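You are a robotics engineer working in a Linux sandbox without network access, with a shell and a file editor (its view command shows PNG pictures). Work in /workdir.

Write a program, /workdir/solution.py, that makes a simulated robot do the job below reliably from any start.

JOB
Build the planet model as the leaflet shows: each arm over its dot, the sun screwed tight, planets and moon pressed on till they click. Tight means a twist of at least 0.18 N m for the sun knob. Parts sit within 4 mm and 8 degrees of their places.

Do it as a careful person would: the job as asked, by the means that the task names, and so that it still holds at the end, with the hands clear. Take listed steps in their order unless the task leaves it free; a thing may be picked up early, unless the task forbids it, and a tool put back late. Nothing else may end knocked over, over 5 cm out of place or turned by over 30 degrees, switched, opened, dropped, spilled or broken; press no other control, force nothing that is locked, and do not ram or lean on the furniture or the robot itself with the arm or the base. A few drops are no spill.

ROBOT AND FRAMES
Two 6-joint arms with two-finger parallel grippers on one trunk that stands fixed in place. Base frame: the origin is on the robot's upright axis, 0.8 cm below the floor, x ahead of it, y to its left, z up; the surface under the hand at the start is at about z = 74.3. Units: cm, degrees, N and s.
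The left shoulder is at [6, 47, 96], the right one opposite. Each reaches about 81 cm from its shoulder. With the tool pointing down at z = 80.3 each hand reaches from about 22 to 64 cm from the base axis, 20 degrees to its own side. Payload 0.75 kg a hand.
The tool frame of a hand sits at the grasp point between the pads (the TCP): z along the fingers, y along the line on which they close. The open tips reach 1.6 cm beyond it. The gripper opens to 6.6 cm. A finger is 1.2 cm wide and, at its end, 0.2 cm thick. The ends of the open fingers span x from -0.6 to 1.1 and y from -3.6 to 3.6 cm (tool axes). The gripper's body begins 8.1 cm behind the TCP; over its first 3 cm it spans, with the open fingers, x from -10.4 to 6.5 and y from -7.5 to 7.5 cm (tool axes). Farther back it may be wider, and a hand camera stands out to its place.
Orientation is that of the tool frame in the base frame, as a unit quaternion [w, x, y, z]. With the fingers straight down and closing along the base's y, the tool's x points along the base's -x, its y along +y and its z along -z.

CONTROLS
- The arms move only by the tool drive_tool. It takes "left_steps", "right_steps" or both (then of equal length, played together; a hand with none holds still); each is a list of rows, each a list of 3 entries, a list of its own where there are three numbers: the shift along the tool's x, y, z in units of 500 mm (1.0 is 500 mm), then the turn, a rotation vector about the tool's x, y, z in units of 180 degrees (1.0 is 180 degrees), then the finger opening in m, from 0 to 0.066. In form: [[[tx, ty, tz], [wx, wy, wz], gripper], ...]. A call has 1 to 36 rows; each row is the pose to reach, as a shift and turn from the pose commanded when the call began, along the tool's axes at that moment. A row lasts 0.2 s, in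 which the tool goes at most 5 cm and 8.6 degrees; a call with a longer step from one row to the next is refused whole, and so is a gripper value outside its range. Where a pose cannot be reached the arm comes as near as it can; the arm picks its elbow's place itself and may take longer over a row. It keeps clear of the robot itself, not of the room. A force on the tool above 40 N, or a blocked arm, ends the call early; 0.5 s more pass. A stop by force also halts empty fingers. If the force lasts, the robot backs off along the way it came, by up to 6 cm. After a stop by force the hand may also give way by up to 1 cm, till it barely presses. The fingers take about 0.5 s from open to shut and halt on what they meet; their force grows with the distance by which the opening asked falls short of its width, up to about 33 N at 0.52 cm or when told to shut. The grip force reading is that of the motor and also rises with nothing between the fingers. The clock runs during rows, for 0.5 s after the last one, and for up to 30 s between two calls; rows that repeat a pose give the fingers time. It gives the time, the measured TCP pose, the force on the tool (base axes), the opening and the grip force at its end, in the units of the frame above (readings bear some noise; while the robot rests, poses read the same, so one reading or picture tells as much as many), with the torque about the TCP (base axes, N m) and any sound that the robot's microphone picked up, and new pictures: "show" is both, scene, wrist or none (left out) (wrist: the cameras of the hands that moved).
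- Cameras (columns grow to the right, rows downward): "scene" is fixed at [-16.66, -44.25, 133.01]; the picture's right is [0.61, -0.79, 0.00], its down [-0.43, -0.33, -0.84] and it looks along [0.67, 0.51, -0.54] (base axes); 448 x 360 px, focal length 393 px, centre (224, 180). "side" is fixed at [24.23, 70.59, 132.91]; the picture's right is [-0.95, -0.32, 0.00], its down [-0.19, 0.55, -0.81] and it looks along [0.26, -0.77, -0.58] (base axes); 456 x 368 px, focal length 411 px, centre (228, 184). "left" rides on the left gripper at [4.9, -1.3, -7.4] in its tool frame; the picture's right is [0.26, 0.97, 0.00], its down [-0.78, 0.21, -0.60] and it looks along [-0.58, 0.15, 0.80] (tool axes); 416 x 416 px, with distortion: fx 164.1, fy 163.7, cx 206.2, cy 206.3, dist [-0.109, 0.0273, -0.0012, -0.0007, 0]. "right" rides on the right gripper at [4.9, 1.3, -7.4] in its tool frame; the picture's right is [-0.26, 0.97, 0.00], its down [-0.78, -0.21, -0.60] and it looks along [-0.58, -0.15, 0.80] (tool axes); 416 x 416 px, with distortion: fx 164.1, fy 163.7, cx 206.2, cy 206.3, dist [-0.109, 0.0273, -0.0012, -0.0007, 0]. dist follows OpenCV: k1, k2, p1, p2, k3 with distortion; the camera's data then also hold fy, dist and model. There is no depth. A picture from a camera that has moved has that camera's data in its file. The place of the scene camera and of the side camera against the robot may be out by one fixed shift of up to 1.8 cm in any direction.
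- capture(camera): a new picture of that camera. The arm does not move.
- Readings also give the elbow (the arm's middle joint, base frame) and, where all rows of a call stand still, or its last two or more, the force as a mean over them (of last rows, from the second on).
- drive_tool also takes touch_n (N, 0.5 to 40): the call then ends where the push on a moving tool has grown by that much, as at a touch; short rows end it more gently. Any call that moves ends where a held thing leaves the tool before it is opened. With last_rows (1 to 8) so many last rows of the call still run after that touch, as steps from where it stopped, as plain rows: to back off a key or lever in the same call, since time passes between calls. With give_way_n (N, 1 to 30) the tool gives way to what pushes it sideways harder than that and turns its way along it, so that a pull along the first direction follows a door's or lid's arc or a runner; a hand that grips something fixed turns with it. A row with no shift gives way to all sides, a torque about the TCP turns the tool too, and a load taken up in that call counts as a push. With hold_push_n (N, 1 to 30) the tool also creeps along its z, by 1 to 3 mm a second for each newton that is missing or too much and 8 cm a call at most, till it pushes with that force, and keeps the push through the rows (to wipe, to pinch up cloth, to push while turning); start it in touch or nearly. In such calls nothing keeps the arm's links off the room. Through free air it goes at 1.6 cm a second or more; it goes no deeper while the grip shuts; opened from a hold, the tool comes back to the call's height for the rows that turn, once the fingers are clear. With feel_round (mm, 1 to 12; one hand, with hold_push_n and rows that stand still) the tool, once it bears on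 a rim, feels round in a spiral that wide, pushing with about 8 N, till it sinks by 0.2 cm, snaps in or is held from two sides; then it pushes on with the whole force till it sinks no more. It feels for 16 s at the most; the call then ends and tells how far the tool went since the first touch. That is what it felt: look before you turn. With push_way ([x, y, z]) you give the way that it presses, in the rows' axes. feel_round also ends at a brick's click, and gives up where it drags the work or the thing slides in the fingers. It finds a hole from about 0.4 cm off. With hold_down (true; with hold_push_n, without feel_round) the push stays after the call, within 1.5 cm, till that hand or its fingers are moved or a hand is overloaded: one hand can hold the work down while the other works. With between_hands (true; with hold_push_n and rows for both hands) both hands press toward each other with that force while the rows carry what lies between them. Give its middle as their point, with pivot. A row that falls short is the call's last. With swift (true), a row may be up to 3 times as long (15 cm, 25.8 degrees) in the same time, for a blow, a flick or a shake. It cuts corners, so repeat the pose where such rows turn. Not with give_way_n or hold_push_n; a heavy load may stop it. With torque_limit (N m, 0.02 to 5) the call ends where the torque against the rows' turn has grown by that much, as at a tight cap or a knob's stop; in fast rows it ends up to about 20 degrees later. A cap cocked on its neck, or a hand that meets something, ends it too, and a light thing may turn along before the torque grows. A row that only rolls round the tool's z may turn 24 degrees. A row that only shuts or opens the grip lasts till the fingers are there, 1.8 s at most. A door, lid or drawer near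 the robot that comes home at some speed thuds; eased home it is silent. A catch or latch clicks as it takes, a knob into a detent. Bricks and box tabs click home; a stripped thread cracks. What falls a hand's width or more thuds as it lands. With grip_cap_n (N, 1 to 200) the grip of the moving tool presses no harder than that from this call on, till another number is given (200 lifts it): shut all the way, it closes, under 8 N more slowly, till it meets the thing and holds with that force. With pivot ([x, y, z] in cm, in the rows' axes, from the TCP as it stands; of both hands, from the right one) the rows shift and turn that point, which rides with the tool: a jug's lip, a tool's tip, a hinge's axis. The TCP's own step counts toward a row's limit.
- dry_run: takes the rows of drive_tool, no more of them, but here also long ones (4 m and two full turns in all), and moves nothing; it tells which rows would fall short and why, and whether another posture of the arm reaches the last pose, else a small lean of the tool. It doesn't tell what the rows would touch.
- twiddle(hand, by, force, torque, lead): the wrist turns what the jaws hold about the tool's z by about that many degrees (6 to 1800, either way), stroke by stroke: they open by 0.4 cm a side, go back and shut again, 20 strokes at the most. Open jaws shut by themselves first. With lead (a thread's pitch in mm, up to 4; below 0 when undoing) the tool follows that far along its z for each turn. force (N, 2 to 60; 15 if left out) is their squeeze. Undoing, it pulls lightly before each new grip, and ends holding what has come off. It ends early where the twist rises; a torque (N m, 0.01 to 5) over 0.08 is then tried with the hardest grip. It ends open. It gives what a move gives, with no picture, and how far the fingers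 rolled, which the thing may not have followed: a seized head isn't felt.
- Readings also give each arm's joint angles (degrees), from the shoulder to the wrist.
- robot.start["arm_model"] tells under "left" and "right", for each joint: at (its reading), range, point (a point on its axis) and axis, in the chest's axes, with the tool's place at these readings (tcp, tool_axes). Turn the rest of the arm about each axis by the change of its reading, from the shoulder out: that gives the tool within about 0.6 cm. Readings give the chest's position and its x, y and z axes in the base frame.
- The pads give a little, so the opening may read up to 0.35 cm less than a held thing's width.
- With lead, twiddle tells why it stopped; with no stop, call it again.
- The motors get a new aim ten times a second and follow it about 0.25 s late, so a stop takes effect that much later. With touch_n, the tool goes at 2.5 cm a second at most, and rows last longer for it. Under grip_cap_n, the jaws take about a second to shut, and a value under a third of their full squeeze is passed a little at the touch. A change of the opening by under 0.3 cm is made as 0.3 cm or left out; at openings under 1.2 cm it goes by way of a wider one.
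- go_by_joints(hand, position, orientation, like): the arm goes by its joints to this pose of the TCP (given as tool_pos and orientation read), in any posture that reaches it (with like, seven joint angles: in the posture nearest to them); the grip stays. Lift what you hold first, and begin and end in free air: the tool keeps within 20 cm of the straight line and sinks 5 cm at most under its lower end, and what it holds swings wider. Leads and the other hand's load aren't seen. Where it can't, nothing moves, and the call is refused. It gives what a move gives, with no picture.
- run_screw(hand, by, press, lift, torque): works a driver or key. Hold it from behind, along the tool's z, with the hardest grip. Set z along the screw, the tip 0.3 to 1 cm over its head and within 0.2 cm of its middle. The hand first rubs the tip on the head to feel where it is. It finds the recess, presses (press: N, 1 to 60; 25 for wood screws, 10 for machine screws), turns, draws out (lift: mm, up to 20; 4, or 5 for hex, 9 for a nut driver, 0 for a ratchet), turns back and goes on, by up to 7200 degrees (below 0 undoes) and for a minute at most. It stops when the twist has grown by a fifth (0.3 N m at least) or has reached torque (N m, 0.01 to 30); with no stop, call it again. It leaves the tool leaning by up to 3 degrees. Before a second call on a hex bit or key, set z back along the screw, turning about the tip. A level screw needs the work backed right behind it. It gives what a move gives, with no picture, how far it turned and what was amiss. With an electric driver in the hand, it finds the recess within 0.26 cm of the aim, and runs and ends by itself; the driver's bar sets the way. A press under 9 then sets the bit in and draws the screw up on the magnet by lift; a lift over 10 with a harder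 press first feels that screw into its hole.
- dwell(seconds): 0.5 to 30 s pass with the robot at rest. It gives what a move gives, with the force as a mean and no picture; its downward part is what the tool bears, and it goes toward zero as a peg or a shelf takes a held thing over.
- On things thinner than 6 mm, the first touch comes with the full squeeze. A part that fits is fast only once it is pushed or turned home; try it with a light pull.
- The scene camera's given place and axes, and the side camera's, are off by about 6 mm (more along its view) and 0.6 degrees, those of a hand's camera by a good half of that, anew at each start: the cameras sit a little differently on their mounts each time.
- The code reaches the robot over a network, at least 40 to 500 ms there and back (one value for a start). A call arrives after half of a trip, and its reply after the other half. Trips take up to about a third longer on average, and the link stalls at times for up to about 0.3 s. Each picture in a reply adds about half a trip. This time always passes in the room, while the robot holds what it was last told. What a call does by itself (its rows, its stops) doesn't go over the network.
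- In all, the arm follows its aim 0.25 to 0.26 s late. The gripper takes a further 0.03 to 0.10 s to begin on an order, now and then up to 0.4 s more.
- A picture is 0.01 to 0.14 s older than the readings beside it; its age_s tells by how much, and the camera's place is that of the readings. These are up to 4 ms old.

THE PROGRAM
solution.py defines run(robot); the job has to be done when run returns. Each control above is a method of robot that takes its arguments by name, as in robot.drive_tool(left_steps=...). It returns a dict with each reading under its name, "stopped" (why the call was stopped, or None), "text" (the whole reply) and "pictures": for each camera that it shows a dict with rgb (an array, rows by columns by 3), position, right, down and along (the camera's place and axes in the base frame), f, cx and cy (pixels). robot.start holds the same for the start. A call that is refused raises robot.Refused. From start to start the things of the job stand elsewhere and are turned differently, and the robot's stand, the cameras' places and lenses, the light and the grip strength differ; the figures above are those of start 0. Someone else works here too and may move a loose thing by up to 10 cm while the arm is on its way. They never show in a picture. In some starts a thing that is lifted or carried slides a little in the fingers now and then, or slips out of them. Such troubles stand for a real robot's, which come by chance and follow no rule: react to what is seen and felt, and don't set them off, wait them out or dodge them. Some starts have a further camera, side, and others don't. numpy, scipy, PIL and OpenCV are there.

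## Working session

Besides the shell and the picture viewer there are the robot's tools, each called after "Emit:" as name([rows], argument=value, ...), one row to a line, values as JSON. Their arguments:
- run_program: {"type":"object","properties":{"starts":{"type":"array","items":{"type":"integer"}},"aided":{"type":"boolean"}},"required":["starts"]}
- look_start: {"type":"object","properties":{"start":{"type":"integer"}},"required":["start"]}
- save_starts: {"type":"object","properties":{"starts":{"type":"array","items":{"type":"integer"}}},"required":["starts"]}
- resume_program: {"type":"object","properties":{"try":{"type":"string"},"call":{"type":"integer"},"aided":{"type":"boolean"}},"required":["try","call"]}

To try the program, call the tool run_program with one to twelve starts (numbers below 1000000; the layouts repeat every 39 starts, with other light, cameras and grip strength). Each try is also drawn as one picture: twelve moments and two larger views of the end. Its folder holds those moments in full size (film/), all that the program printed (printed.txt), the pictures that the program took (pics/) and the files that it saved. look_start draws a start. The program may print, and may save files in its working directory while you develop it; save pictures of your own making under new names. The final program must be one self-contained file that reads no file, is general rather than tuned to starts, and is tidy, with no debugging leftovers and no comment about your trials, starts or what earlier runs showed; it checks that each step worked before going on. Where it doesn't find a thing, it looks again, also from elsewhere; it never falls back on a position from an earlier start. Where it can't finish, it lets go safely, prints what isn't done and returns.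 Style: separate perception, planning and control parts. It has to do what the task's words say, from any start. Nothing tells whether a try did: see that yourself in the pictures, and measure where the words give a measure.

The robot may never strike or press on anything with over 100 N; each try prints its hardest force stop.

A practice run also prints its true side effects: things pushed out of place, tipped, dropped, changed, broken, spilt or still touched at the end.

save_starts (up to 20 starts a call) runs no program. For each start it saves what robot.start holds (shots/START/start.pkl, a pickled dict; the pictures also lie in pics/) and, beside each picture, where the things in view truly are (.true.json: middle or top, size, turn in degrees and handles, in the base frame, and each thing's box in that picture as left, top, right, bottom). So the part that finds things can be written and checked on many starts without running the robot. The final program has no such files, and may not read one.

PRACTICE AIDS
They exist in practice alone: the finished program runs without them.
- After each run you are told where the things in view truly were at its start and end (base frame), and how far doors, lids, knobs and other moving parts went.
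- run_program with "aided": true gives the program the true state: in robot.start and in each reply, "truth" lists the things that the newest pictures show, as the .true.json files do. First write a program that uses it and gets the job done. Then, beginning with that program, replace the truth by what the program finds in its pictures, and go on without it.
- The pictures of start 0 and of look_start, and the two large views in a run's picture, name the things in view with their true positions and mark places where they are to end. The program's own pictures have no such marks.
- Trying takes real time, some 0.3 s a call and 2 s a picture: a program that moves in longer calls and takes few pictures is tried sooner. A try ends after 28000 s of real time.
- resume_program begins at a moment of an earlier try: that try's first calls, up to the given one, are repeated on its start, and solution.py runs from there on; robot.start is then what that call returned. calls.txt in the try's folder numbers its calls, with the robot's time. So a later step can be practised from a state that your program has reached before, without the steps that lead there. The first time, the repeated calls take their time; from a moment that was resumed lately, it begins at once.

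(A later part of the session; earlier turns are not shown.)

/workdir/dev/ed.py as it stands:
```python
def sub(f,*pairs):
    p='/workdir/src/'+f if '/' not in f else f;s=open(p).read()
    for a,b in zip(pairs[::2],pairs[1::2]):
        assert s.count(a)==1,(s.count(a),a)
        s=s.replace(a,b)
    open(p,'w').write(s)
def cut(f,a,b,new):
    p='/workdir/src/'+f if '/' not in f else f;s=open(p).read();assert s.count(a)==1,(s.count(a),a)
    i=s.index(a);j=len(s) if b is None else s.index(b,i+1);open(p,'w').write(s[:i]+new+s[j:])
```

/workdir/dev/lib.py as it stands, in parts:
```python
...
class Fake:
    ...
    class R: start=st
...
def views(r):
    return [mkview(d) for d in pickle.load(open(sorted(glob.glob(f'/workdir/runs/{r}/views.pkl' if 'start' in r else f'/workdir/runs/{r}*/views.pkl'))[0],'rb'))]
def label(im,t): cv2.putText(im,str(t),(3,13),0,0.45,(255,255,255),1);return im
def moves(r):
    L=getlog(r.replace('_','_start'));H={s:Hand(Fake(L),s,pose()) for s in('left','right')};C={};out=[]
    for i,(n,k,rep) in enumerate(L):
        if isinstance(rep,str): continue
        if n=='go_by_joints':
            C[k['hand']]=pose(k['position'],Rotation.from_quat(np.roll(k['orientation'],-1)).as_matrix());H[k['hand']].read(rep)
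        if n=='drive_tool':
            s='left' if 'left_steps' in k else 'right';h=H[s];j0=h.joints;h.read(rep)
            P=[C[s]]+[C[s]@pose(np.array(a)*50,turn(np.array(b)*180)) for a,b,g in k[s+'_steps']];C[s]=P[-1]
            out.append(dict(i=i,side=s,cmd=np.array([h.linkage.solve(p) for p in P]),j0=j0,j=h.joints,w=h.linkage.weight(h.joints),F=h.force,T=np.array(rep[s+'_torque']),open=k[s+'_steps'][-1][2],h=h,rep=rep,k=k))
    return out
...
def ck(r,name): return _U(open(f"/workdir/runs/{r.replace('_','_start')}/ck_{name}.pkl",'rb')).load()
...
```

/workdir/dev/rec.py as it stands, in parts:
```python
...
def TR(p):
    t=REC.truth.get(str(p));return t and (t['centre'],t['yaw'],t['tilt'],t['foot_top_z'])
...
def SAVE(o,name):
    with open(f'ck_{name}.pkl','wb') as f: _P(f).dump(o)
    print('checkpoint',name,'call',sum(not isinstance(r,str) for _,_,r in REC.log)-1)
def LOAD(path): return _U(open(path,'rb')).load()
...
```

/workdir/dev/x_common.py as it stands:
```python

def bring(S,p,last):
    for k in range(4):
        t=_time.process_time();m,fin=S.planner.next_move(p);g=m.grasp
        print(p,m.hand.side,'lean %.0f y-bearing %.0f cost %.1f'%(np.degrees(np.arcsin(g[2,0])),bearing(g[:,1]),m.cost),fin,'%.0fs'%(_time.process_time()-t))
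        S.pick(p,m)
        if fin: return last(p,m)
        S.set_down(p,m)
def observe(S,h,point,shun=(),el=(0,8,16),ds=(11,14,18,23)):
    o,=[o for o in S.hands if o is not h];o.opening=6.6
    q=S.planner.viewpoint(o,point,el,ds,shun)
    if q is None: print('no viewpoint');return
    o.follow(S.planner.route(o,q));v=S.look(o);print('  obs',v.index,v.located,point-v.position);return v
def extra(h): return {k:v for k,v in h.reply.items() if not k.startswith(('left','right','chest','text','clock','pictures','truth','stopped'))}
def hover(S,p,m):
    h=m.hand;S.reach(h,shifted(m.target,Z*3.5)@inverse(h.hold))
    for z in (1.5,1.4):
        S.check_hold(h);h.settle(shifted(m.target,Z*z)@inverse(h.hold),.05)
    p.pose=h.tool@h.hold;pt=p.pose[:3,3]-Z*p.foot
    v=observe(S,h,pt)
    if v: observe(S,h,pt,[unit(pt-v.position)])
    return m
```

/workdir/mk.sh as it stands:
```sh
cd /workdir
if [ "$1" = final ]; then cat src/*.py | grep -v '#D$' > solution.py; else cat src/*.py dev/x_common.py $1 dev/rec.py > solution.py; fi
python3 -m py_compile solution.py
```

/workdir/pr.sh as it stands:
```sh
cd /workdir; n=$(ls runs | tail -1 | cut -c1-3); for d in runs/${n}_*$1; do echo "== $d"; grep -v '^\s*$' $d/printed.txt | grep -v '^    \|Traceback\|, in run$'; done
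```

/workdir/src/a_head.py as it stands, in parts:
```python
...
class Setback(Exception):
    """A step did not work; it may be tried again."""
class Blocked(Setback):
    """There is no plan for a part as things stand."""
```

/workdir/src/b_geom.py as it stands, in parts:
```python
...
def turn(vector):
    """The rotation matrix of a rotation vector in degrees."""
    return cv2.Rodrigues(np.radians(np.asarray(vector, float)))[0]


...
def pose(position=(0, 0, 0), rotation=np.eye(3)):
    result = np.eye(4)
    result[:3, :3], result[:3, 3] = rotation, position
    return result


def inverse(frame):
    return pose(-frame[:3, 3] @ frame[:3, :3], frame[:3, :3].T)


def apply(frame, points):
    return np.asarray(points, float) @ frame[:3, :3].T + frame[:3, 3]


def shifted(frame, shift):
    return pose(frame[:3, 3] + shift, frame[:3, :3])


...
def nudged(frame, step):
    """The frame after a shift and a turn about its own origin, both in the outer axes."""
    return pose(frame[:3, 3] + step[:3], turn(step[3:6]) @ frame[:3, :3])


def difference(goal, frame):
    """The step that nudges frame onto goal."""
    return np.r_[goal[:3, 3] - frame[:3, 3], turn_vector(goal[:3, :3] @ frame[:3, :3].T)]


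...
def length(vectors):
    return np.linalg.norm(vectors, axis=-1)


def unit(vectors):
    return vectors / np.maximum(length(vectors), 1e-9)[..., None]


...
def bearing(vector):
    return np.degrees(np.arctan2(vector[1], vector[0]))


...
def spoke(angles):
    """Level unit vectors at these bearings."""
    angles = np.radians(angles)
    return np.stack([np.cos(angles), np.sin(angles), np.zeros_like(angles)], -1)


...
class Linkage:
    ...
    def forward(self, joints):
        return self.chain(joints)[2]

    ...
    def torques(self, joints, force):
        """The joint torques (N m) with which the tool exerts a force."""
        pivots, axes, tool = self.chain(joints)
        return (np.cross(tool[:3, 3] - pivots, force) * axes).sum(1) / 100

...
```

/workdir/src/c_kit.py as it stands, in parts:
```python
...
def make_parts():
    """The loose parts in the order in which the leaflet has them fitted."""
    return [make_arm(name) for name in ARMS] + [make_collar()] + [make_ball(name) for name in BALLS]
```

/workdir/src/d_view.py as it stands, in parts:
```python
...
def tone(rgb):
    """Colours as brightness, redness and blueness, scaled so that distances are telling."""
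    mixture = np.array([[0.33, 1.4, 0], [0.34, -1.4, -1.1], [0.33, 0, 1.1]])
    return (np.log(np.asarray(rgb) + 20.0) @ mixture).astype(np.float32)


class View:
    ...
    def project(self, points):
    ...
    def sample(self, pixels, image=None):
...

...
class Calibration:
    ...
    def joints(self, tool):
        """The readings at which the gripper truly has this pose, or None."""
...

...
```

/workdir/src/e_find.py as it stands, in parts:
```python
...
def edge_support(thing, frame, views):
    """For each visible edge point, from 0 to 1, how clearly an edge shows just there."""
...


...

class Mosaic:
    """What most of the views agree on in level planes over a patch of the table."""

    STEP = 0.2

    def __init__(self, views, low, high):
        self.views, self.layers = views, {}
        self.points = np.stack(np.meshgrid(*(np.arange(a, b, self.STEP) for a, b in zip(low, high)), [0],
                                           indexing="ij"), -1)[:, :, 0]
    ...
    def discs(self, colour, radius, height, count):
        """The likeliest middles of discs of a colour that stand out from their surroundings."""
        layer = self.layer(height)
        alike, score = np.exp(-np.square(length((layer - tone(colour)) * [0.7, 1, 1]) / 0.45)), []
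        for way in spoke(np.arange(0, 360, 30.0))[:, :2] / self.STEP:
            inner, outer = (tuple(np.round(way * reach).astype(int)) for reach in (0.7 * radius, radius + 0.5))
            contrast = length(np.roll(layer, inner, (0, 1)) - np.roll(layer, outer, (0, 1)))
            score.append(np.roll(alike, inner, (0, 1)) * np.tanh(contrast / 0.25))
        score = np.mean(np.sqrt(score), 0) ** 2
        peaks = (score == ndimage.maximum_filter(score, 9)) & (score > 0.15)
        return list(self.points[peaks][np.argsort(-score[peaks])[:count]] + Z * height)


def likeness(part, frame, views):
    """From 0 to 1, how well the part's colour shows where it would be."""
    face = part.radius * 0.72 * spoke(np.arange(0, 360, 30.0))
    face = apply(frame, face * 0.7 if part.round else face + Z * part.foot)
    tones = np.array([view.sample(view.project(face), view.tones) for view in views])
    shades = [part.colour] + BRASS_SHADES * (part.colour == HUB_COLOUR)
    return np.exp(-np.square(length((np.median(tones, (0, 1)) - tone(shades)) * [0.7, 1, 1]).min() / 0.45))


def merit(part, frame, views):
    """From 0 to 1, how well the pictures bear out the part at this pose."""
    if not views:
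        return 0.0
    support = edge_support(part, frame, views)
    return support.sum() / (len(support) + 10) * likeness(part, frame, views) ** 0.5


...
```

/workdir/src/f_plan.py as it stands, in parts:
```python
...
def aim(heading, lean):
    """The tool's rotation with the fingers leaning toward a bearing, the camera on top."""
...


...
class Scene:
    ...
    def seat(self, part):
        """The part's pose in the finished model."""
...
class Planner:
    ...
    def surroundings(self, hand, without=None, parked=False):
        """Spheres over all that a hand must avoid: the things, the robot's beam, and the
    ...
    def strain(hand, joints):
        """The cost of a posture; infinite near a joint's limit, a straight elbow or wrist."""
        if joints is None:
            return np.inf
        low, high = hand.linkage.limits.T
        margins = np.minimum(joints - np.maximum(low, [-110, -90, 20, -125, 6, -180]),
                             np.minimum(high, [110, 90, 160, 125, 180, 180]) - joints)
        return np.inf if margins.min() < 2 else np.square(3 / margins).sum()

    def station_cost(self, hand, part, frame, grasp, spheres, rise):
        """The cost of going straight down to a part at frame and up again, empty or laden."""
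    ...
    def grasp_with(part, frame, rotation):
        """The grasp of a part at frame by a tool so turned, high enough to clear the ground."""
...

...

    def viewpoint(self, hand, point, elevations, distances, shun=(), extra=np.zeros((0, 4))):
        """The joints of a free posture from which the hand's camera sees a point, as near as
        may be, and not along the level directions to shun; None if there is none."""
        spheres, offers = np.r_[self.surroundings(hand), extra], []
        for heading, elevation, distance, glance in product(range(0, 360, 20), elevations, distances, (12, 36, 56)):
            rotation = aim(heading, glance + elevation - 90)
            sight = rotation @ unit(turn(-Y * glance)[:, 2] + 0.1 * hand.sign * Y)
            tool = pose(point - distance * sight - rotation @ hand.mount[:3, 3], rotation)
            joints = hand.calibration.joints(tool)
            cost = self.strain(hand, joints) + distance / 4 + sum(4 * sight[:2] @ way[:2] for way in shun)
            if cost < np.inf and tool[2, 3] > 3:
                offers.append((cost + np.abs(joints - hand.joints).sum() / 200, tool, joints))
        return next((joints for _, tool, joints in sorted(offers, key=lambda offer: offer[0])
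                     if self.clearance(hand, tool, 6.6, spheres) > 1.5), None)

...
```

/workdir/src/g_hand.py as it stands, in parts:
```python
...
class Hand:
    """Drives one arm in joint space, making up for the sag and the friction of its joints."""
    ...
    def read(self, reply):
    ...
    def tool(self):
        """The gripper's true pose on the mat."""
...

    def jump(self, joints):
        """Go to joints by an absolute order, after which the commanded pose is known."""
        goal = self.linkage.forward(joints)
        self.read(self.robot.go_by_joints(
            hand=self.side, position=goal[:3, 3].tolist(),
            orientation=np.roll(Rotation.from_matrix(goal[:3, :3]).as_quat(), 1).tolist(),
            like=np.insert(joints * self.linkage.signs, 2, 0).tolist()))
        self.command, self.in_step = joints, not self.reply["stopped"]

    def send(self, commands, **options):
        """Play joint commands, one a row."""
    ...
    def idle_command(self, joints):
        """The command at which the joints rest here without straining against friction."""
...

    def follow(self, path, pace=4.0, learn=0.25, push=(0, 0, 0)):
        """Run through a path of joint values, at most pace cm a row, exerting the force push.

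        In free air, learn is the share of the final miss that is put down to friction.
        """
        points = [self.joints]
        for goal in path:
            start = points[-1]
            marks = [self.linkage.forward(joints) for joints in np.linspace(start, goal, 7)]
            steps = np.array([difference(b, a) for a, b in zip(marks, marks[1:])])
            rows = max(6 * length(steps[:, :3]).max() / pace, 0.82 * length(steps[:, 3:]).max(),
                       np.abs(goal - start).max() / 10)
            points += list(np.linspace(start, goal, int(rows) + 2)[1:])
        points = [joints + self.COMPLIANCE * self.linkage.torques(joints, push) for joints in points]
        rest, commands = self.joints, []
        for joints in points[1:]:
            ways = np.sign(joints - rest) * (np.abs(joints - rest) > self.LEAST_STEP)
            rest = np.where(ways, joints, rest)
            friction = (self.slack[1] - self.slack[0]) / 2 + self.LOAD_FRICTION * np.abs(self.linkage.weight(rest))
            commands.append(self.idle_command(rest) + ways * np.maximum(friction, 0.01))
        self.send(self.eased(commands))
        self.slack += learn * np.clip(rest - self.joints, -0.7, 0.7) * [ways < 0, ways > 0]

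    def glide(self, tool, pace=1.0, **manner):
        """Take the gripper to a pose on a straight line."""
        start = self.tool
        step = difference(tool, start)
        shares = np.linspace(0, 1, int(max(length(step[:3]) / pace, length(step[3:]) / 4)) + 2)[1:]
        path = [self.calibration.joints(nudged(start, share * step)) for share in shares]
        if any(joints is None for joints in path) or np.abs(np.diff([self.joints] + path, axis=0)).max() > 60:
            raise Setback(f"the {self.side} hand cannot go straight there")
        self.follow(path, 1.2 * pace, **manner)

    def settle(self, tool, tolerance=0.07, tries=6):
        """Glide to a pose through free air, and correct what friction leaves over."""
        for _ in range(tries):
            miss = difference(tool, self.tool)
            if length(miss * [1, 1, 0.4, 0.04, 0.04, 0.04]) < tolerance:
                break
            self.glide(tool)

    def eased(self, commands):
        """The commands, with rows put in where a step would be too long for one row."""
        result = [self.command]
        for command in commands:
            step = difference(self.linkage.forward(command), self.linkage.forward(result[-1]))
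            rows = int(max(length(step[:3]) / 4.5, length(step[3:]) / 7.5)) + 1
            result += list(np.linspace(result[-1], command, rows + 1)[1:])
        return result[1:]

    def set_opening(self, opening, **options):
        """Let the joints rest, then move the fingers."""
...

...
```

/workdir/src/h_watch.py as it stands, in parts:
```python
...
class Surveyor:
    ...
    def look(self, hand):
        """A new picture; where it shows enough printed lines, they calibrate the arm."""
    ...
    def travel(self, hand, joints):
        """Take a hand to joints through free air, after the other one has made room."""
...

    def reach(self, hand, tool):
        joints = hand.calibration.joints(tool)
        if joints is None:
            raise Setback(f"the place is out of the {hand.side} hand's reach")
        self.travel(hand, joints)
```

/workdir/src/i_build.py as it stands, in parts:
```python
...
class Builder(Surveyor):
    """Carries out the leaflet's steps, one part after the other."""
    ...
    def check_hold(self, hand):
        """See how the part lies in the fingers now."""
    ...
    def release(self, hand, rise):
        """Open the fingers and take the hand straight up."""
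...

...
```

```bash
cd /workdir/dev && python3 - <<'E'
from ed import *
sub('/workdir/dev/lib.py','def moves(r):','def moves(r,S=None):',"H={s:Hand(Fake(L),s,pose()) for s in('left','right')};C={};","H={h.side:h for h in S.hands} if S else {s:Hand(Fake(L),s,pose()) for s in('left','right')};C={s:h.linkage.forward(h.command) for s,h in H.items()};")
E
python3 - <<'E'
from lib import *
S,m=ck('014_0','hover');print(S.hands[0].slack)
for m in moves('015_0',S):
    if 66<m['i']<=85: print(m['i'],len(m['cmd'])-1,m['open'],m['j'],m['cmd'][-1]-m['j'],m['rep']['left_tool_pos'],m['rep']['stopped'])
print(ck('015_0','s4')[0].hands[0].slack)
E
```

```text
[[-0.19 -0.16 -0.56 -0.16 -0.29 -0.22]
 [ 0.27  0.29  0.3   0.27  0.01  0.37]]
67 5 0.0 [-59.8   47.52  53.92  31.5   58.91 113.6 ] [ 0.3  -1.46 -0.69 -0.52  0.78  0.47] [45.3, -2.75, 89.57] None
69 5 0.0 [-56.9   41.38  65.59  25.    44.3  132.8 ] [ 0.45 -1.61 -0.36 -0.97  0.6   0.96] [45.33, -2.54, 89.56] None
71 5 0.0 [-53.06  38.63  70.58   8.91  35.88 163.  ] [ 0.58 -1.66 -0.11 -1.07  0.51  1.01] [45.43, -2.42, 89.6] None
73 1 0.0 [-53.02  38.62  70.61   8.7   35.8  163.2 ] [ 0.   -1.4  -0.47  0.32 -0.15 -0.2 ] [45.43, -2.42, 89.6] None
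74 2 0.052000000000000005 [-53.02  38.62  70.61   8.7   35.8  163.2 ] [ 0.   -1.4  -0.47  0.32 -0.15 -0.2 ] [45.43, -2.42, 89.6] None
76 14 0.052000000000000005 [-61.54  61.9   25.32  33.39  82.13 103.1 ] [-0.24 -0.5  -1.45  0.18  0.13  0.14] [45.48, -2.99, 89.97] None
77 1 0.052000000000000005 [-61.63  62.42  25.49  32.99  81.76 103.2 ] [-0.15 -1.03 -1.62  0.04  0.5   0.79] [45.31, -3.15, 89.24] None
78 1 0.052000000000000005 [-61.57  60.91  25.29  33.11  81.98 103.8 ] [ 0.29 -1.45 -1.51  0.46  0.42  0.29] [45.46, -3.2, 91.03] None
79 2 0.052000000000000005 [-61.5   60.93  26.31  33.09  81.4  103.5 ] [-0.02  0.37 -2.58  0.16  1.08  0.33] [45.47, -3.1, 90.43] None
80 1 0.052000000000000005 [-61.52  63.11  22.52  33.09  83.73 104.1 ] [-0.25 -1.64  1.03  0.14 -1.08 -0.57] [45.48, -3.03, 90.12] None
81 1 0.052000000000000005 [-61.55  61.86  25.6   32.99  82.12 103.5 ] [-0.23 -2.24 -0.1   0.24 -0.26 -0.26] [45.34, -3.0, 89.77] None
82 1 0.052000000000000005 [-61.52  62.25  24.    33.3   82.84 103.9 ] [ 0.01 -0.95 -0.27  0.28 -0.36 -0.36] [45.52, -3.03, 90.3] None
83 1 0.052000000000000005 [-61.52  62.44  22.42  33.39  83.79 104.3 ] [ 0.04 -1.77  1.11  0.04 -1.13 -0.36] [45.59, -3.05, 90.97] None
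84 2 0.0 [-61.45  62.17  22.99  33.49  83.51 104.4 ] [-0.03 -1.5   0.53 -0.06 -0.84 -0.46] [45.66, -2.97, 90.97] None
[[-0.21 -0.09 -0.41 -0.11 -0.39 -0.34]
 [ 0.29  0.1   0.67  0.37  0.05  0.43]]
```

```bash
cd /workdir; cat > dev/x_n.py <<'E'

def run(robot):
    S=Builder(robot);h=S.hands[0];h.jump(h.home);S.hands[1].jump(S.hands[1].home)
    for q in (np.array([-30,50,22,20,80,60.]),):
        h.follow([q]);h.send([h.idle_command(h.joints)]);print(h.linkage.crook,h.command)
        def call(rows,tag,**k):
            h.read(robot.drive_tool(left_steps=rows,**k));out.append(np.r_[h.joints[:3]-h.command[:3],h.reply['left_tool_pos'][2]])
        z=[0,0,0]
        for tag,f in (('zero1',lambda i:[[z,z,.066]]),('zero6',lambda i:[[z,z,.066]]*6),('tiny',lambda i:[[[0,(-1)**i*1e-5,0],z,.066]]),('1mm',lambda i:[[[0,0,(-1)**i*2e-3],z,.066]]),('1mm rep',lambda i:[[[0,0,(-1)**i*2e-3],z,.066]]*4),('grip',lambda i:[[z,z,.03+.03*(i%2)]]),('zero1',lambda i:[[z,z,.06]])):
            out=[]
            for i in range(10): call(f(i),tag)
            print(tag);print(np.array(out).T)
        out=[]
        for i in range(10): h.read(robot.dwell(seconds=.7));out.append(h.joints[2]-h.command[2])
        print(np.array(out))
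E
sh mk.sh dev/x_n.py
```

```text
(no output)
```

Emit:
run_program(starts=[3], aided=true)

```text
start 3: the program ran to its end; ended at 108 s after 84 calls; force stops 0; side effects: none; picture: runs/016_start3/film.png
truly, at the start (base frame, cm): star dial middle [54.3, 0.3, 80.4], turned -84.0 degrees; saturn arm middle [44.8, 32.3, 78.9], turned -175.0 degrees; jupiter arm middle [41.6, -25.3, 78.4], turned -84.0 degrees; mars arm middle [42.2, 23.9, 77.8], turned -84.0 degrees; earth arm middle [47.6, -24.6, 77.1], turned -84.0 degrees; venus arm middle [59.9, 22.6, 76.5], turned 98.0 degrees; mercury arm middle [57.2, -22.5, 75.8], turned -145.0 degrees; spacer collar middle [61.7, 35.2, 74.7], turned -155.0 degrees; saturn ball middle [56.3, 29.5, 75.6], turned 98.0 degrees; jupiter ball middle [69.0, -15.8, 75.9], turned 161.0 degrees; mars ball middle [47.9, 18.0, 75.2], turned 126.0 degrees; earth ball middle [56.6, -16.1, 75.3], turned 145.0 degrees; moon ball middle [38.0, -26.1, 74.9], turned 148.0 degrees; venus ball middle [36.2, 18.6, 75.3], turned 105.0 degrees; mercury ball middle [63.1, -19.2, 75.1], turned 50.0 degrees; sun knob middle [38.5, -10.4, 76.3], turned -27.0 degrees
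truly, at the end (base frame, cm): star dial middle [54.3, 0.3, 80.4], turned -84.0 degrees; saturn arm middle [44.8, 32.3, 78.9], turned -175.0 degrees; jupiter arm middle [41.6, -25.3, 78.4], turned -84.0 degrees; mars arm middle [42.2, 23.9, 77.8], turned -84.0 degrees; earth arm middle [47.6, -24.6, 77.1], turned -84.0 degrees; venus arm middle [59.9, 22.6, 76.5], turned 98.0 degrees; mercury arm middle [57.2, -22.5, 75.8], turned -145.0 degrees; spacer collar middle [61.7, 35.2, 74.7], turned -155.0 degrees; saturn ball middle [56.3, 29.5, 75.6], turned 98.0 degrees; jupiter ball middle [69.0, -15.8, 75.9], turned 161.0 degrees; mars ball middle [47.9, 18.0, 75.2], turned 126.0 degrees; earth ball middle [56.6, -16.1, 75.3], turned 145.0 degrees; moon ball middle [38.0, -26.1, 74.9], turned 148.0 degrees; venus ball middle [36.2, 18.6, 75.3], turned 105.0 degrees; mercury ball middle [63.1, -19.2, 75.1], turned 50.0 degrees; sun knob middle [38.5, -10.4, 76.3], turned -27.0 degrees
```

```bash
cd /workdir && sh pr.sh | cut -c1-220
```

```text
== runs/016_start3
11.226593833847357 [-30.09  48.4   21.46  20.    80.    60.09]
zero1
[[ -0.02  -0.02  -0.02  -0.02  -0.02  -0.02  -0.02  -0.02  -0.02  -0.02]
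 [  1.5    1.5    1.5    1.5    1.5    1.5    1.5    1.5    1.5    1.5 ]
 [  0.7    0.7    0.7    0.7    0.7    0.7    0.7    0.7    0.7    0.7 ]
 [103.49 103.49 103.49 103.49 103.49 103.49 103.49 103.49 103.49 103.49]]
zero6
[[ -0.02  -0.02  -0.02  -0.02  -0.02  -0.02  -0.02  -0.02  -0.02  -0.02]
 [  1.5    1.5    1.5    1.5    1.5    1.5    1.5    1.5    1.5    1.5 ]
 [  0.7    0.7    0.7    0.7    0.7    0.7    0.7    0.7    0.7    0.7 ]
 [103.49 103.49 103.49 103.49 103.49 103.49 103.49 103.49 103.49 103.49]]
tiny
[[ -0.02  -0.02  -0.02  -0.02  -0.02  -0.02  -0.02  -0.02  -0.02  -0.02]
 [  1.5    1.5    1.5    1.5    1.49   1.49   1.49   1.49   1.49   1.49]
 [  0.7    0.7    0.7    0.7    0.7    0.7    0.7    0.7    0.7    0.7 ]
 [103.49 103.49 103.49 103.49 103.5  103.5  103.5  103.5  103.5  103.5 ]]
1mm
[[ -0.02  -0.02  -0.03  -0.03  -0.01  -0.02  -0.02  -0.01  -0.01  -0.02]
 [  1.41   1.5    1.51   1.52   1.44   1.47   1.41   1.61   1.59   1.63]
 [  1.04   0.84   1.21   1.2    0.46   0.4   -0.57  -0.08   0.04   0.33]
 [103.33 103.35 103.16 103.13 103.63 103.64 104.26 103.76 103.72 103.52]]
1mm rep
[[ -0.03  -0.03  -0.02  -0.01  -0.01  -0.02  -0.03  -0.04  -0.02  -0.02]
 [  1.6    1.63   1.62   1.54   1.59   1.58   1.61   1.51   1.53   1.59]
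 [  0.53   0.83   0.85   0.56   0.45  -0.35  -0.16  -0.    -0.65  -0.79]
 [103.45 103.23 103.23 103.45 103.46 103.99 103.85 103.84 104.2  104.21]]
grip
[[ -0.02  -0.02  -0.03  -0.02  -0.01  -0.01  -0.03  -0.01  -0.02  -0.01]
 [  1.59   1.5    1.71   1.57   1.66   2.41   1.75   1.62   1.69   1.83]
 [ -0.35  -0.79   1.43   0.93   1.14  -0.56   1.35   0.82   1.03  -1.47]
 [103.97 104.26 102.87 103.26 103.09 103.19 102.87 103.26 103.12 104.31]]
zero1
[[ -0.01  -0.01  -0.01  -0.01  -0.01  -0.01  -0.01  -0.01  -0.01  -0.01]
 [  1.83   1.83   1.83   1.83   1.83   1.83   1.83   1.83   1.83   1.83]
 [ -1.47  -1.47  -1.47  -1.47  -1.47  -1.47  -1.47  -1.47  -1.47  -1.47]
 [104.31 104.31 104.31 104.31 104.31 104.31 104.31 104.31 104.31 104.31]]
[-1.47 -1.47 -1.47 -1.47 -1.47 -1.47 -1.47 -1.47 -1.47 -1.47]
real 68 cpu 1 views 0
```

```bash
cd /workdir; cat > dev/x_n.py <<'E'

def run(robot):
    S=Builder(robot);h=S.hands[0];h.jump(h.home);S.hands[1].jump(S.hands[1].home)
    for q in (np.array([-30,50,19,0,80,0.]),):
        h.follow([q]);h.send([h.idle_command(h.joints)])
        def call(rows,**k):
            h.read(robot.drive_tool(left_steps=rows,**k));out.append(np.r_[h.joints[2]-h.command[2]])
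        z=[0,0,0]
        def tri(s,n,rot=False): return lambda i:[[z,[0,0,s*k/180],.066] if rot else [[0,s*k/50,0],z,.066] for k in list(range(1,n+1))+list(range(n-1,-1,-1))]
        for tag,f in [(f'{s} x{n}',tri(s,n)) for s,n in((.005,10),(.01,2),(.01,10),(.02,1),(.02,10),(.04,1),(.04,10),(.1,1),(.1,10),(.3,1),(.3,4),(1,1))]+[(f'rot {s} x{n}',tri(s,n,True)) for s,n in((.05,4),(.2,4),(1,4))]:
            out=[]
            for i in range(10): call(f(i))
            print(tag,np.array(out).T[0])
E
sh mk.sh dev/x_n.py
```

```text
(no output)
```

Emit:
run_program(starts=[3], aided=true)

```text
start 3: the program ran to its end; ended at 414 s after 154 calls; force stops 0; side effects: none; picture: runs/017_start3/film.png
truly, at the start (base frame, cm): star dial middle [54.3, 0.3, 80.4], turned -84.0 degrees; saturn arm middle [44.8, 32.3, 78.9], turned -175.0 degrees; jupiter arm middle [41.6, -25.3, 78.4], turned -84.0 degrees; mars arm middle [42.2, 23.9, 77.8], turned -84.0 degrees; earth arm middle [47.6, -24.6, 77.1], turned -84.0 degrees; venus arm middle [59.9, 22.6, 76.5], turned 98.0 degrees; mercury arm middle [57.2, -22.5, 75.8], turned -145.0 degrees; spacer collar middle [61.7, 35.2, 74.7], turned -155.0 degrees; saturn ball middle [56.3, 29.5, 75.6], turned 98.0 degrees; jupiter ball middle [69.0, -15.8, 75.9], turned 161.0 degrees; mars ball middle [47.9, 18.0, 75.2], turned 126.0 degrees; earth ball middle [56.6, -16.1, 75.3], turned 145.0 degrees; moon ball middle [38.0, -26.1, 74.9], turned 148.0 degrees; venus ball middle [36.2, 18.6, 75.3], turned 105.0 degrees; mercury ball middle [63.1, -19.2, 75.1], turned 50.0 degrees; sun knob middle [38.5, -10.4, 76.3], turned -27.0 degrees
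truly, at the end (base frame, cm): star dial middle [54.3, 0.3, 80.4], turned -84.0 degrees; saturn arm middle [44.8, 32.3, 78.9], turned -175.0 degrees; jupiter arm middle [41.6, -25.3, 78.4], turned -84.0 degrees; mars arm middle [42.2, 23.9, 77.8], turned -84.0 degrees; earth arm middle [47.6, -24.6, 77.1], turned -84.0 degrees; venus arm middle [59.9, 22.6, 76.5], turned 98.0 degrees; mercury arm middle [57.2, -22.5, 75.8], turned -145.0 degrees; spacer collar middle [61.7, 35.2, 74.7], turned -155.0 degrees; saturn ball middle [56.3, 29.5, 75.6], turned 98.0 degrees; jupiter ball middle [69.0, -15.8, 75.9], turned 161.0 degrees; mars ball middle [47.9, 18.0, 75.2], turned 126.0 degrees; earth ball middle [56.6, -16.1, 75.3], turned 145.0 degrees; moon ball middle [38.0, -26.1, 74.9], turned 148.0 degrees; venus ball middle [36.2, 18.6, 75.3], turned 105.0 degrees; mercury ball middle [63.1, -19.2, 75.1], turned 50.0 degrees; sun knob middle [38.5, -10.4, 76.3], turned -27.0 degrees
```

```bash
cd /workdir && sh pr.sh | cut -c1-220
```

```text
== runs/017_start3
0.005 x10 [ 2.07  3.05 -1.76 -0.73  0.23 -0.53 -0.53 -0.46  0.63  1.44]
0.01 x2 [ 0.07  1.03 -0.15 -0.15 -0.15 -0.15 -1.05 -1.12  0.56  0.56]
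0.01 x10 [ 0.56  0.87  2.04 -0.14  0.35 -1.66  0.38  0.46  1.27  0.05]
0.02 x1 [ 0.05  0.79  0.86  0.25  0.25  0.25  0.25  0.18 -0.35 -0.35]
0.02 x10 [ 0.25  1.03 -0.67  0.33  0.06  0.14  0.75  0.28 -1.25  1.04]
0.04 x1 [ 1.04 -0.24 -0.34 -0.28 -0.26 -0.33 -0.33 -0.33  0.97  0.97]
0.04 x10 [-0.12 -1.23  0.44  0.94 -0.65 -0.04 -0.06  0.47  0.58  0.78]
0.1 x1 [ 0.36 -0.36 -0.45  0.26  0.26  0.33  1.04  1.03  1.45  1.51]
0.1 x10 [ 0.35 -1.42 -0.24 -0.23  0.34 -0.32  0.36  1.14  1.74 -0.36]
0.3 x1 [-0.23  0.87  1.37  1.75  0.75  0.56  2.38  1.74  1.26  0.04]
0.3 x4 [ 0.24  1.06  2.46  2.25  0.05  0.55 -1.04  1.81  2.57  0.76]
1 x1 [ 1.26  2.24  1.96  1.61  0.95  1.23  1.34  0.57  1.26 -0.77]
rot 0.05 x4 [-0.98 -0.45 -0.45 -0.45 -1.13 -0.37  0.26  0.36  1.26  0.93]
rot 0.2 x4 [ 0.75  2.35 -0.46  3.47  1.77  0.74  1.45  1.34  1.37  0.64]
rot 1 x4 [-0.06 -0.27 -0.36 -0.83  0.44  0.65  0.93 -0.86 -2.15  0.47]
real 265 cpu 1 views 0
```

```bash
cd /workdir/dev; python3 - <<'E'
from ed import *
sub('f_plan.py','    def viewpoint(','''    def sweep(self, knob):
        """The hand, the grasp and the bearings of the best clockwise stroke round the knob."""
        strokes = []
        for hand, lean in product(self.hands, (-55, -45, -32, -15, 0, 30, 50)):
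            spheres, grasp = self.surroundings(hand, knob, parked=True), self.grasp_with(knob, pose(), aim(0, lean))
            angles, worth, roll = [], 0, None
            for angle in range(360, -360, -7):
                frame = pose(knob.pose[:3, 3], turn(Z * angle))
                cost = self.station_cost(hand, knob, frame, grasp, spheres, 0)
                last, roll = roll, hand.calibration.joints(frame @ grasp)[5] if cost < 4 else None
                if last is None or roll is None or abs(roll - last) > 20:
                    angles, worth = [], 0
                if roll is not None:
                    angles, worth = angles + [angle], worth + 2 - cost
                    strokes.append((worth, hand, grasp, angles))
                if worth < 0:
                    angles, worth = [], 0
        if not strokes:
            raise Blocked(f"no hand can turn the {knob}")
        return max(strokes, key=lambda stroke: stroke[0])[1:]

    def viewpoint(''','''        return np.inf if margins.min() < 2 else np.square(3 / margins).sum()''','''        return np.inf if margins.min() < 2 else np.square([3, 3, 3, 3, 5, 3] / margins).sum() + (34 / joints[2]) ** 5''')
sub('g_hand.py','push=(0, 0, 0)):','push=(0, 0, 0), **options):','self.send(self.eased(commands))','self.send(self.eased(commands), **options)')
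E
cat > x_c.py <<'E'

def run(robot):
    S,m=LOAD('/workdir/runs/014_start0/ck_hover.pkl');sc=S.scene;p=sc.parts[7];h=m.hand;pl=S.planner;o=S.hands[1]
    def rep(t): print(t,h.force,h.reply[h.side+'_torque'],h.width,extra(h),TR(p),TR(sc.dial)[:2])
    h.glide(shifted(m.target,Z*.6)@inverse(h.hold),.3,learn=0);h.glide(shifted(m.target,Z*.6)@inverse(h.hold),.3,learn=0,push=-4*Z);rep('push')
    S.release(h,4);S.look(h);rep('free');p.depth=0.2;p.fitted=True
    h,g,A=pl.sweep(p);print(h.side,np.degrees(np.arcsin(g[2,0])),A)
    def at(a): return pose(np.r_[sc.dial.pose[:2,3],p.pose[2,3]],turn(Z*a))
    h.opening=p.span+1.2;mid=len(A)//2
    S.reach(h,shifted(at(A[mid])@g,Z*4));S.look(h);h.settle(at(A[mid])@g,.2)
    h.follow([h.calibration.joints(at(a)@g) for a in A[:mid][::-1]])
    for stroke in range(30):
        S.look(h);h.settle(at(A[0])@g,.12,3);h.set_opening(0);held=inverse(at(A[0]))@h.tool;print(' grip',difference(h.tool,at(A[0])@g))
        try: h.follow([h.calibration.joints(at(a)@held) for a in A[1:]],learn=0,push=-2*Z,torque_limit=0.22)
        except Setback as e:
            print(e,h.reply['text']);S.look(h);rep('stop');print(bearing((h.tool@inverse(held))[:3,0]));SAVE((S,h,held,A),'tight');return
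        S.look(h);rep(stroke);p.pose[2,3]-=(A[0]-A[-1])/3600
        h.set_opening(p.span+1.2);h.follow([h.calibration.joints(at(a)@g) for a in A[-2::-1]])
E
cd ..; sh mk.sh dev/x_c.py
```

```text
(no output)
```

Emit:
resume_program(try="014_start0", call=323, aided=true)

```text
start 0: the program ran to its end; ended at 423 s after 2 calls; force stops 0; side effects: planets sun is still touched; picture: runs/018_start0/film.png
truly, at the start (base frame, cm): star dial middle [46.3, -3.0, 81.4], turned -95.0 degrees; saturn arm middle [32.8, 21.8, 80.1], turned -95.0 degrees; jupiter arm middle [29.0, -25.8, 79.4], turned -95.0 degrees; mars arm middle [43.3, 30.2, 78.8], turned 160.0 degrees; earth arm middle [35.0, -26.2, 78.1], turned -95.0 degrees; venus arm middle [43.9, 21.3, 77.5], turned -110.0 degrees; mercury arm middle [42.3, -31.0, 76.8], turned 100.0 degrees; spacer collar middle [51.9, 14.7, 75.7], turned 177.0 degrees; saturn ball middle [57.6, 28.4, 76.6], turned -136.0 degrees; jupiter ball middle [56.9, -23.8, 76.9], turned -107.0 degrees; mars ball middle [32.4, 32.2, 76.2], turned -6.0 degrees; earth ball middle [46.0, -19.3, 76.3], turned -1.0 degrees; moon ball middle [42.3, -18.1, 75.9], turned 75.0 degrees; venus ball middle [29.2, 11.1, 76.3], turned -83.0 degrees; mercury ball middle [29.8, -0.4, 76.1], turned -175.0 degrees; sun knob middle [30.5, -13.9, 77.3], turned -95.0 degrees
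truly, at the end (base frame, cm): star dial middle [46.1, -2.9, 81.4], turned -95.0 degrees; saturn arm middle [46.5, 2.5, 82.7], turned 86.0 degrees; jupiter arm middle [45.8, -7.5, 83.4], turned -94.0 degrees; mars arm middle [49.5, -1.2, 84.0], turned 26.0 degrees; earth arm middle [42.1, -4.9, 84.6], turned -154.0 degrees; venus arm middle [47.9, -4.1, 85.3], turned -35.0 degrees; mercury arm middle [44.9, -2.1, 85.9], turned 145.0 degrees; spacer collar middle [46.2, -2.9, 86.1], turned -97.0 degrees; saturn ball middle [57.6, 28.5, 76.6], turned -136.0 degrees; jupiter ball middle [56.8, -23.8, 76.9], turned -107.0 degrees; mars ball middle [32.4, 32.2, 76.2], turned -6.0 degrees; earth ball middle [46.0, -19.3, 76.3], turned -1.0 degrees; moon ball middle [42.3, -18.1, 75.9], turned 75.0 degrees; venus ball middle [29.2, 11.1, 76.3], turned -83.0 degrees; mercury ball middle [29.8, -0.4, 76.1], turned -175.0 degrees; sun knob middle [46.3, -2.8, 89.9], turned -64.0 degrees
```

```bash
cd /workdir && sh pr.sh | cut -c1-220; ls runs | tail -1
```

```text
== runs/018_start0
  File "solution.py", line 1535, in rep
TypeError: 'NoneType' object is not subscriptable
CRASH
real 7 cpu 0 views 0
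018_start0
```

```bash
cd /workdir/dev; python3 - <<'E'
from ed import *
sub('g_hand.py','    def eased(','''    def dipped(self, joints, depth):
        """The joints after the shoulder alone has lowered the gripper, which it does very straight."""
        return joints + [0, np.degrees(depth / self.linkage.torques(joints, -100 * Z)[1]), 0, 0, 0, 0]

    def eased(''','[1, 1, 0.4, 0.04, 0.04, 0.04]','[1, 1, 0.3, 0.03, 0.03, 0.03]')
s=open('../src/i_build.py').read()+'''
    def engage(self, hand, seat, tip):
        """Lower the held part's socket over the pin, whose tip it meets so far above its seat."""
        def tool_at(height):
            return shifted(seat(), Z * height) @ inverse(hand.hold)

        def level():
            return hand.tool[2, 3] - tool_at(0)[2, 3]

        for offset in np.r_[np.zeros((2, 3)), 0.13 * spoke(np.arange(0, 720, 144.0))]:
            hand.settle(tool_at(tip + 0.4), 0.15)
            self.check_hold(hand)
            above = hand.dipped(hand.posture(shifted(tool_at(tip), offset)), -0.3)
            hand.settle(hand.calibration.tool(above), 0.06, 12)
            D('  hover', difference(hand.tool @ hand.hold, seat())) #D
            hand.follow([hand.dipped(hand.joints, level() - tip + 0.6)], learn=0)
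            D('  dip', difference(hand.tool @ hand.hold, seat()), hand.force) #D
            hand.glide(tool_at(tip - 0.5), learn=0, push=-3 * Z)
            D('  in', difference(hand.tool @ hand.hold, seat()), hand.force) #D
            if level() < tip - 0.25:
                return
        raise Setback(f"the {hand.load} does not go over its pin")
'''
open('../src/i_build.py','w').write(s)
sub('g_hand.py','    def jump(','''    def posture(self, tool):
        joints = self.calibration.joints(tool)
        if joints is None:
            raise Setback(f"a place is out of the {self.side} hand's reach")
        return joints

    def jump(''','''[self.calibration.joints(nudged(start, share * step)) for share in shares]
        if any(joints is None for joints in path) or np.abs''','''[self.posture(nudged(start, share * step)) for share in shares]
        if np.abs''')
cut('h_watch.py','    def reach(',None,'''    def reach(self, hand, tool):
        self.travel(hand, hand.posture(tool))
''')
sub('/workdir/dev/x_c.py',"h.glide(shifted(m.target,Z*.6)@inverse(h.hold),.3,learn=0);h.glide(shifted(m.target,Z*.6)@inverse(h.hold),.3,learn=0,push=-4*Z);","S.engage(h,lambda:m.target,1.1);S.look(h);")
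E
cd ..; sh mk.sh dev/x_c.py
```

```text
(no output)
```

Emit:
resume_program(try="014_start0", call=323, aided=true)

```text
start 0: the program ran to its end; ended at 421 s after 1 calls; force stops 0; side effects: planets sun is still touched; picture: runs/019_start0/film.png
truly, at the start (base frame, cm): star dial middle [46.3, -3.0, 81.4], turned -95.0 degrees; saturn arm middle [32.8, 21.8, 80.1], turned -95.0 degrees; jupiter arm middle [29.0, -25.8, 79.4], turned -95.0 degrees; mars arm middle [43.3, 30.2, 78.8], turned 160.0 degrees; earth arm middle [35.0, -26.2, 78.1], turned -95.0 degrees; venus arm middle [43.9, 21.3, 77.5], turned -110.0 degrees; mercury arm middle [42.3, -31.0, 76.8], turned 100.0 degrees; spacer collar middle [51.9, 14.7, 75.7], turned 177.0 degrees; saturn ball middle [57.6, 28.4, 76.6], turned -136.0 degrees; jupiter ball middle [56.9, -23.8, 76.9], turned -107.0 degrees; mars ball middle [32.4, 32.2, 76.2], turned -6.0 degrees; earth ball middle [46.0, -19.3, 76.3], turned -1.0 degrees; moon ball middle [42.3, -18.1, 75.9], turned 75.0 degrees; venus ball middle [29.2, 11.1, 76.3], turned -83.0 degrees; mercury ball middle [29.8, -0.4, 76.1], turned -175.0 degrees; sun knob middle [30.5, -13.9, 77.3], turned -95.0 degrees
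truly, at the end (base frame, cm): star dial middle [46.1, -2.9, 81.4], turned -95.0 degrees; saturn arm middle [46.5, 2.5, 82.7], turned 86.0 degrees; jupiter arm middle [45.8, -7.5, 83.4], turned -94.0 degrees; mars arm middle [49.5, -1.2, 84.0], turned 26.0 degrees; earth arm middle [42.1, -4.8, 84.6], turned -154.0 degrees; venus arm middle [47.9, -4.1, 85.3], turned -35.0 degrees; mercury arm middle [44.9, -2.1, 85.9], turned 145.0 degrees; spacer collar middle [46.2, -2.9, 86.1], turned -97.0 degrees; saturn ball middle [57.6, 28.5, 76.6], turned -136.0 degrees; jupiter ball middle [56.8, -23.8, 76.9], turned -107.0 degrees; mars ball middle [32.4, 32.2, 76.2], turned -6.0 degrees; earth ball middle [46.0, -19.3, 76.3], turned -1.0 degrees; moon ball middle [42.3, -18.1, 75.9], turned 75.0 degrees; venus ball middle [29.2, 11.1, 76.3], turned -83.0 degrees; mercury ball middle [29.8, -0.4, 76.1], turned -175.0 degrees; sun knob middle [46.1, -2.8, 90.2], turned -63.0 degrees
```

```bash
cd /workdir && sh pr.sh | cut -c1-180 | grep -v '^right\|^chest'; ls runs | tail -1
```

```text
== runs/019_start0
  File "solution.py", line 1528, in engage
  File "solution.py", line 1468, in check_hold
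<run_path>.Setback: the sun knob is not in the fingers
CRASH
real 1 cpu 0 views 1
019_start0
```

```bash
cd /workdir/dev; cat > w8.py <<'E'
from lib import *
P={str(p):p for p in make_parts()[6:]};R={n:[] for n in P}
for r in sys.argv[1:]:
    V=views(r.replace('_','_start'))
    for v in V:
        for n,p in P.items():
            f=v.pose@inverse(v.mount)@v.hold if v.load==n else v.poses[n]
            if f is None or length(f[:3,3]-v.position)>22 or unit(v.position-f[:3,3])[2]<.5: continue
            s=edge_support(p,f,[v])
            if len(s)<20 or s.mean()<.7: continue
            face=p.radius*.72*spoke(np.arange(0,360,30.));face=apply(f,face*.7 if p.round else face+Z*p.foot)
            R[n].append(np.median(v.sample(v.project(face),v.tones),0)-tone(p.colour))
for n in P: print(n,len(R[n]),np.percentile(R[n],[2,50,98],axis=0).T.ravel())
E
python3 w8.py 013_0 013_1 013_2 013_3 014_0 019_0
```

```text
spacer collar 37 [-0.43  0.02  0.32 -0.05  0.03  0.2  -0.15  0.01  0.09]
sun knob 33 [-0.43  0.06  0.26 -0.23 -0.09  0.19 -0.74  0.26  0.59]
venus ball 22 [-0.5   0.02  0.08 -0.1   0.07  0.18 -0.33 -0.07  0.19]
mercury ball 11 [-0.11 -0.02  0.03 -0.03 -0.01  0.05 -0.01  0.01  0.02]
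mars ball 34 [-0.36 -0.07  0.13 -0.02  0.16  0.25 -0.09 -0.04  0.03]
moon ball 25 [-0.17 -0.06  0.09 -0.06 -0.03  0.03 -0.02  0.01  0.04]
earth ball 13 [-0.09  0.04  0.1  -0.05 -0.    0.02  0.    0.05  0.11]
saturn ball 4 [-0.4   0.04  0.07  0.05  0.08  0.12 -0.11 -0.04 -0.03]Traceback (most recent call last):
  File "/workdir/dev/w8.py", line 13, in <module>
    for n in P: print(n,len(R[n]),np.percentile(R[n],[2,50,98],axis=0).T.ravel())
                                  ~~~~~~~~~~~~~^^^^^^^^^^^^^^^^^^^^^^^
    return _quantile_unchecked(
        a, q, axis, out, overwrite_input, method, keepdims, weights)
    return _ureduce(a,
                    func=_quantile_ureduce_func,
    ...<5 lines>...
                    overwrite_input=overwrite_input,
                    method=method)
    r = func(a, **kwargs)
    result = _quantile(arr,
                       quantiles=q,
    ...<2 lines>...
                       out=out,
                       weights=wgt)
    slices_having_nans = np.isnan(arr[-1, ...])
                                  ~~~^^^^^^^^^
IndexError: index -1 is out of bounds for axis 0 with size 0
```

```bash
cd /workdir/dev; python3 - <<'E'
from ed import *
sub('e_find.py','class Mosaic:','''def resemblance(tones, colour):
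    """From 0 to 1, how much tones are like a colour; strong colours vary more with the light."""
    tolerance = [0.7, 0.36, 0.36] + np.abs(tone(colour)) * [0, 0.25, 0.25]
    return np.exp(-np.square((tones - tone(colour)) / tolerance).sum(-1))


class Mosaic:''','np.exp(-np.square(length((layer - tone(colour)) * [0.7, 1, 1]) / 0.45)), []','resemblance(layer, colour), []',
'np.exp(-np.square(length((np.median(tones, (0, 1)) - tone(shades)) * [0.7, 1, 1]).min() / 0.45))','max(resemblance(np.median(tones, (0, 1)), shade) for shade in shades)',
'(len(support) + 10)','(len(support) + 2 * len(views))')
E
cd ..; sh mk.sh dev/x_c.py
```

```text
(no output)
```

Emit:
resume_program(try="014_start0", call=323, aided=true)

```text
start 0: the program ran to its end; ended at 750 s after 146 calls; force stops 0; side effects: planets sun is still touched; picture: runs/020_start0/film.png
truly, at the start (base frame, cm): star dial middle [46.3, -3.0, 81.4], turned -95.0 degrees; saturn arm middle [32.8, 21.8, 80.1], turned -95.0 degrees; jupiter arm middle [29.0, -25.8, 79.4], turned -95.0 degrees; mars arm middle [43.3, 30.2, 78.8], turned 160.0 degrees; earth arm middle [35.0, -26.2, 78.1], turned -95.0 degrees; venus arm middle [43.9, 21.3, 77.5], turned -110.0 degrees; mercury arm middle [42.3, -31.0, 76.8], turned 100.0 degrees; spacer collar middle [51.9, 14.7, 75.7], turned 177.0 degrees; saturn ball middle [57.6, 28.4, 76.6], turned -136.0 degrees; jupiter ball middle [56.9, -23.8, 76.9], turned -107.0 degrees; mars ball middle [32.4, 32.2, 76.2], turned -6.0 degrees; earth ball middle [46.0, -19.3, 76.3], turned -1.0 degrees; moon ball middle [42.3, -18.1, 75.9], turned 75.0 degrees; venus ball middle [29.2, 11.1, 76.3], turned -83.0 degrees; mercury ball middle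 [29.8, -0.4, 76.1], turned -175.0 degrees; sun knob middle [30.5, -13.9, 77.3], turned -95.0 degrees
truly, at the end (base frame, cm): star dial middle [46.3, -2.9, 81.4], turned -93.0 degrees; saturn arm middle [46.6, 2.4, 82.7], turned 86.0 degrees; jupiter arm middle [46.0, -7.5, 83.3], turned -94.0 degrees; mars arm middle [49.6, -1.2, 84.0], turned 26.0 degrees; earth arm middle [42.2, -4.9, 84.6], turned -154.0 degrees; venus arm middle [48.0, -4.1, 85.3], turned -34.0 degrees; mercury arm middle [45.0, -2.1, 85.9], turned 146.0 degrees; spacer collar middle [46.3, -2.9, 86.1], turned -95.0 degrees; saturn ball middle [57.6, 28.4, 76.6], turned -136.0 degrees; jupiter ball middle [56.8, -23.8, 76.9], turned -107.0 degrees; mars ball middle [32.4, 32.1, 76.2], turned -6.0 degrees; earth ball middle [45.9, -19.3, 76.3], turned -1.0 degrees; moon ball middle [42.2, -18.1, 75.9], turned 75.0 degrees; venus ball middle [29.2, 11.1, 76.3], turned -83.0 degrees; mercury ball middle [29.8, -0.5, 76.1], turned -175.0 degrees; sun knob middle [46.3, -2.9, 88.8], turned -161.0 degrees
```

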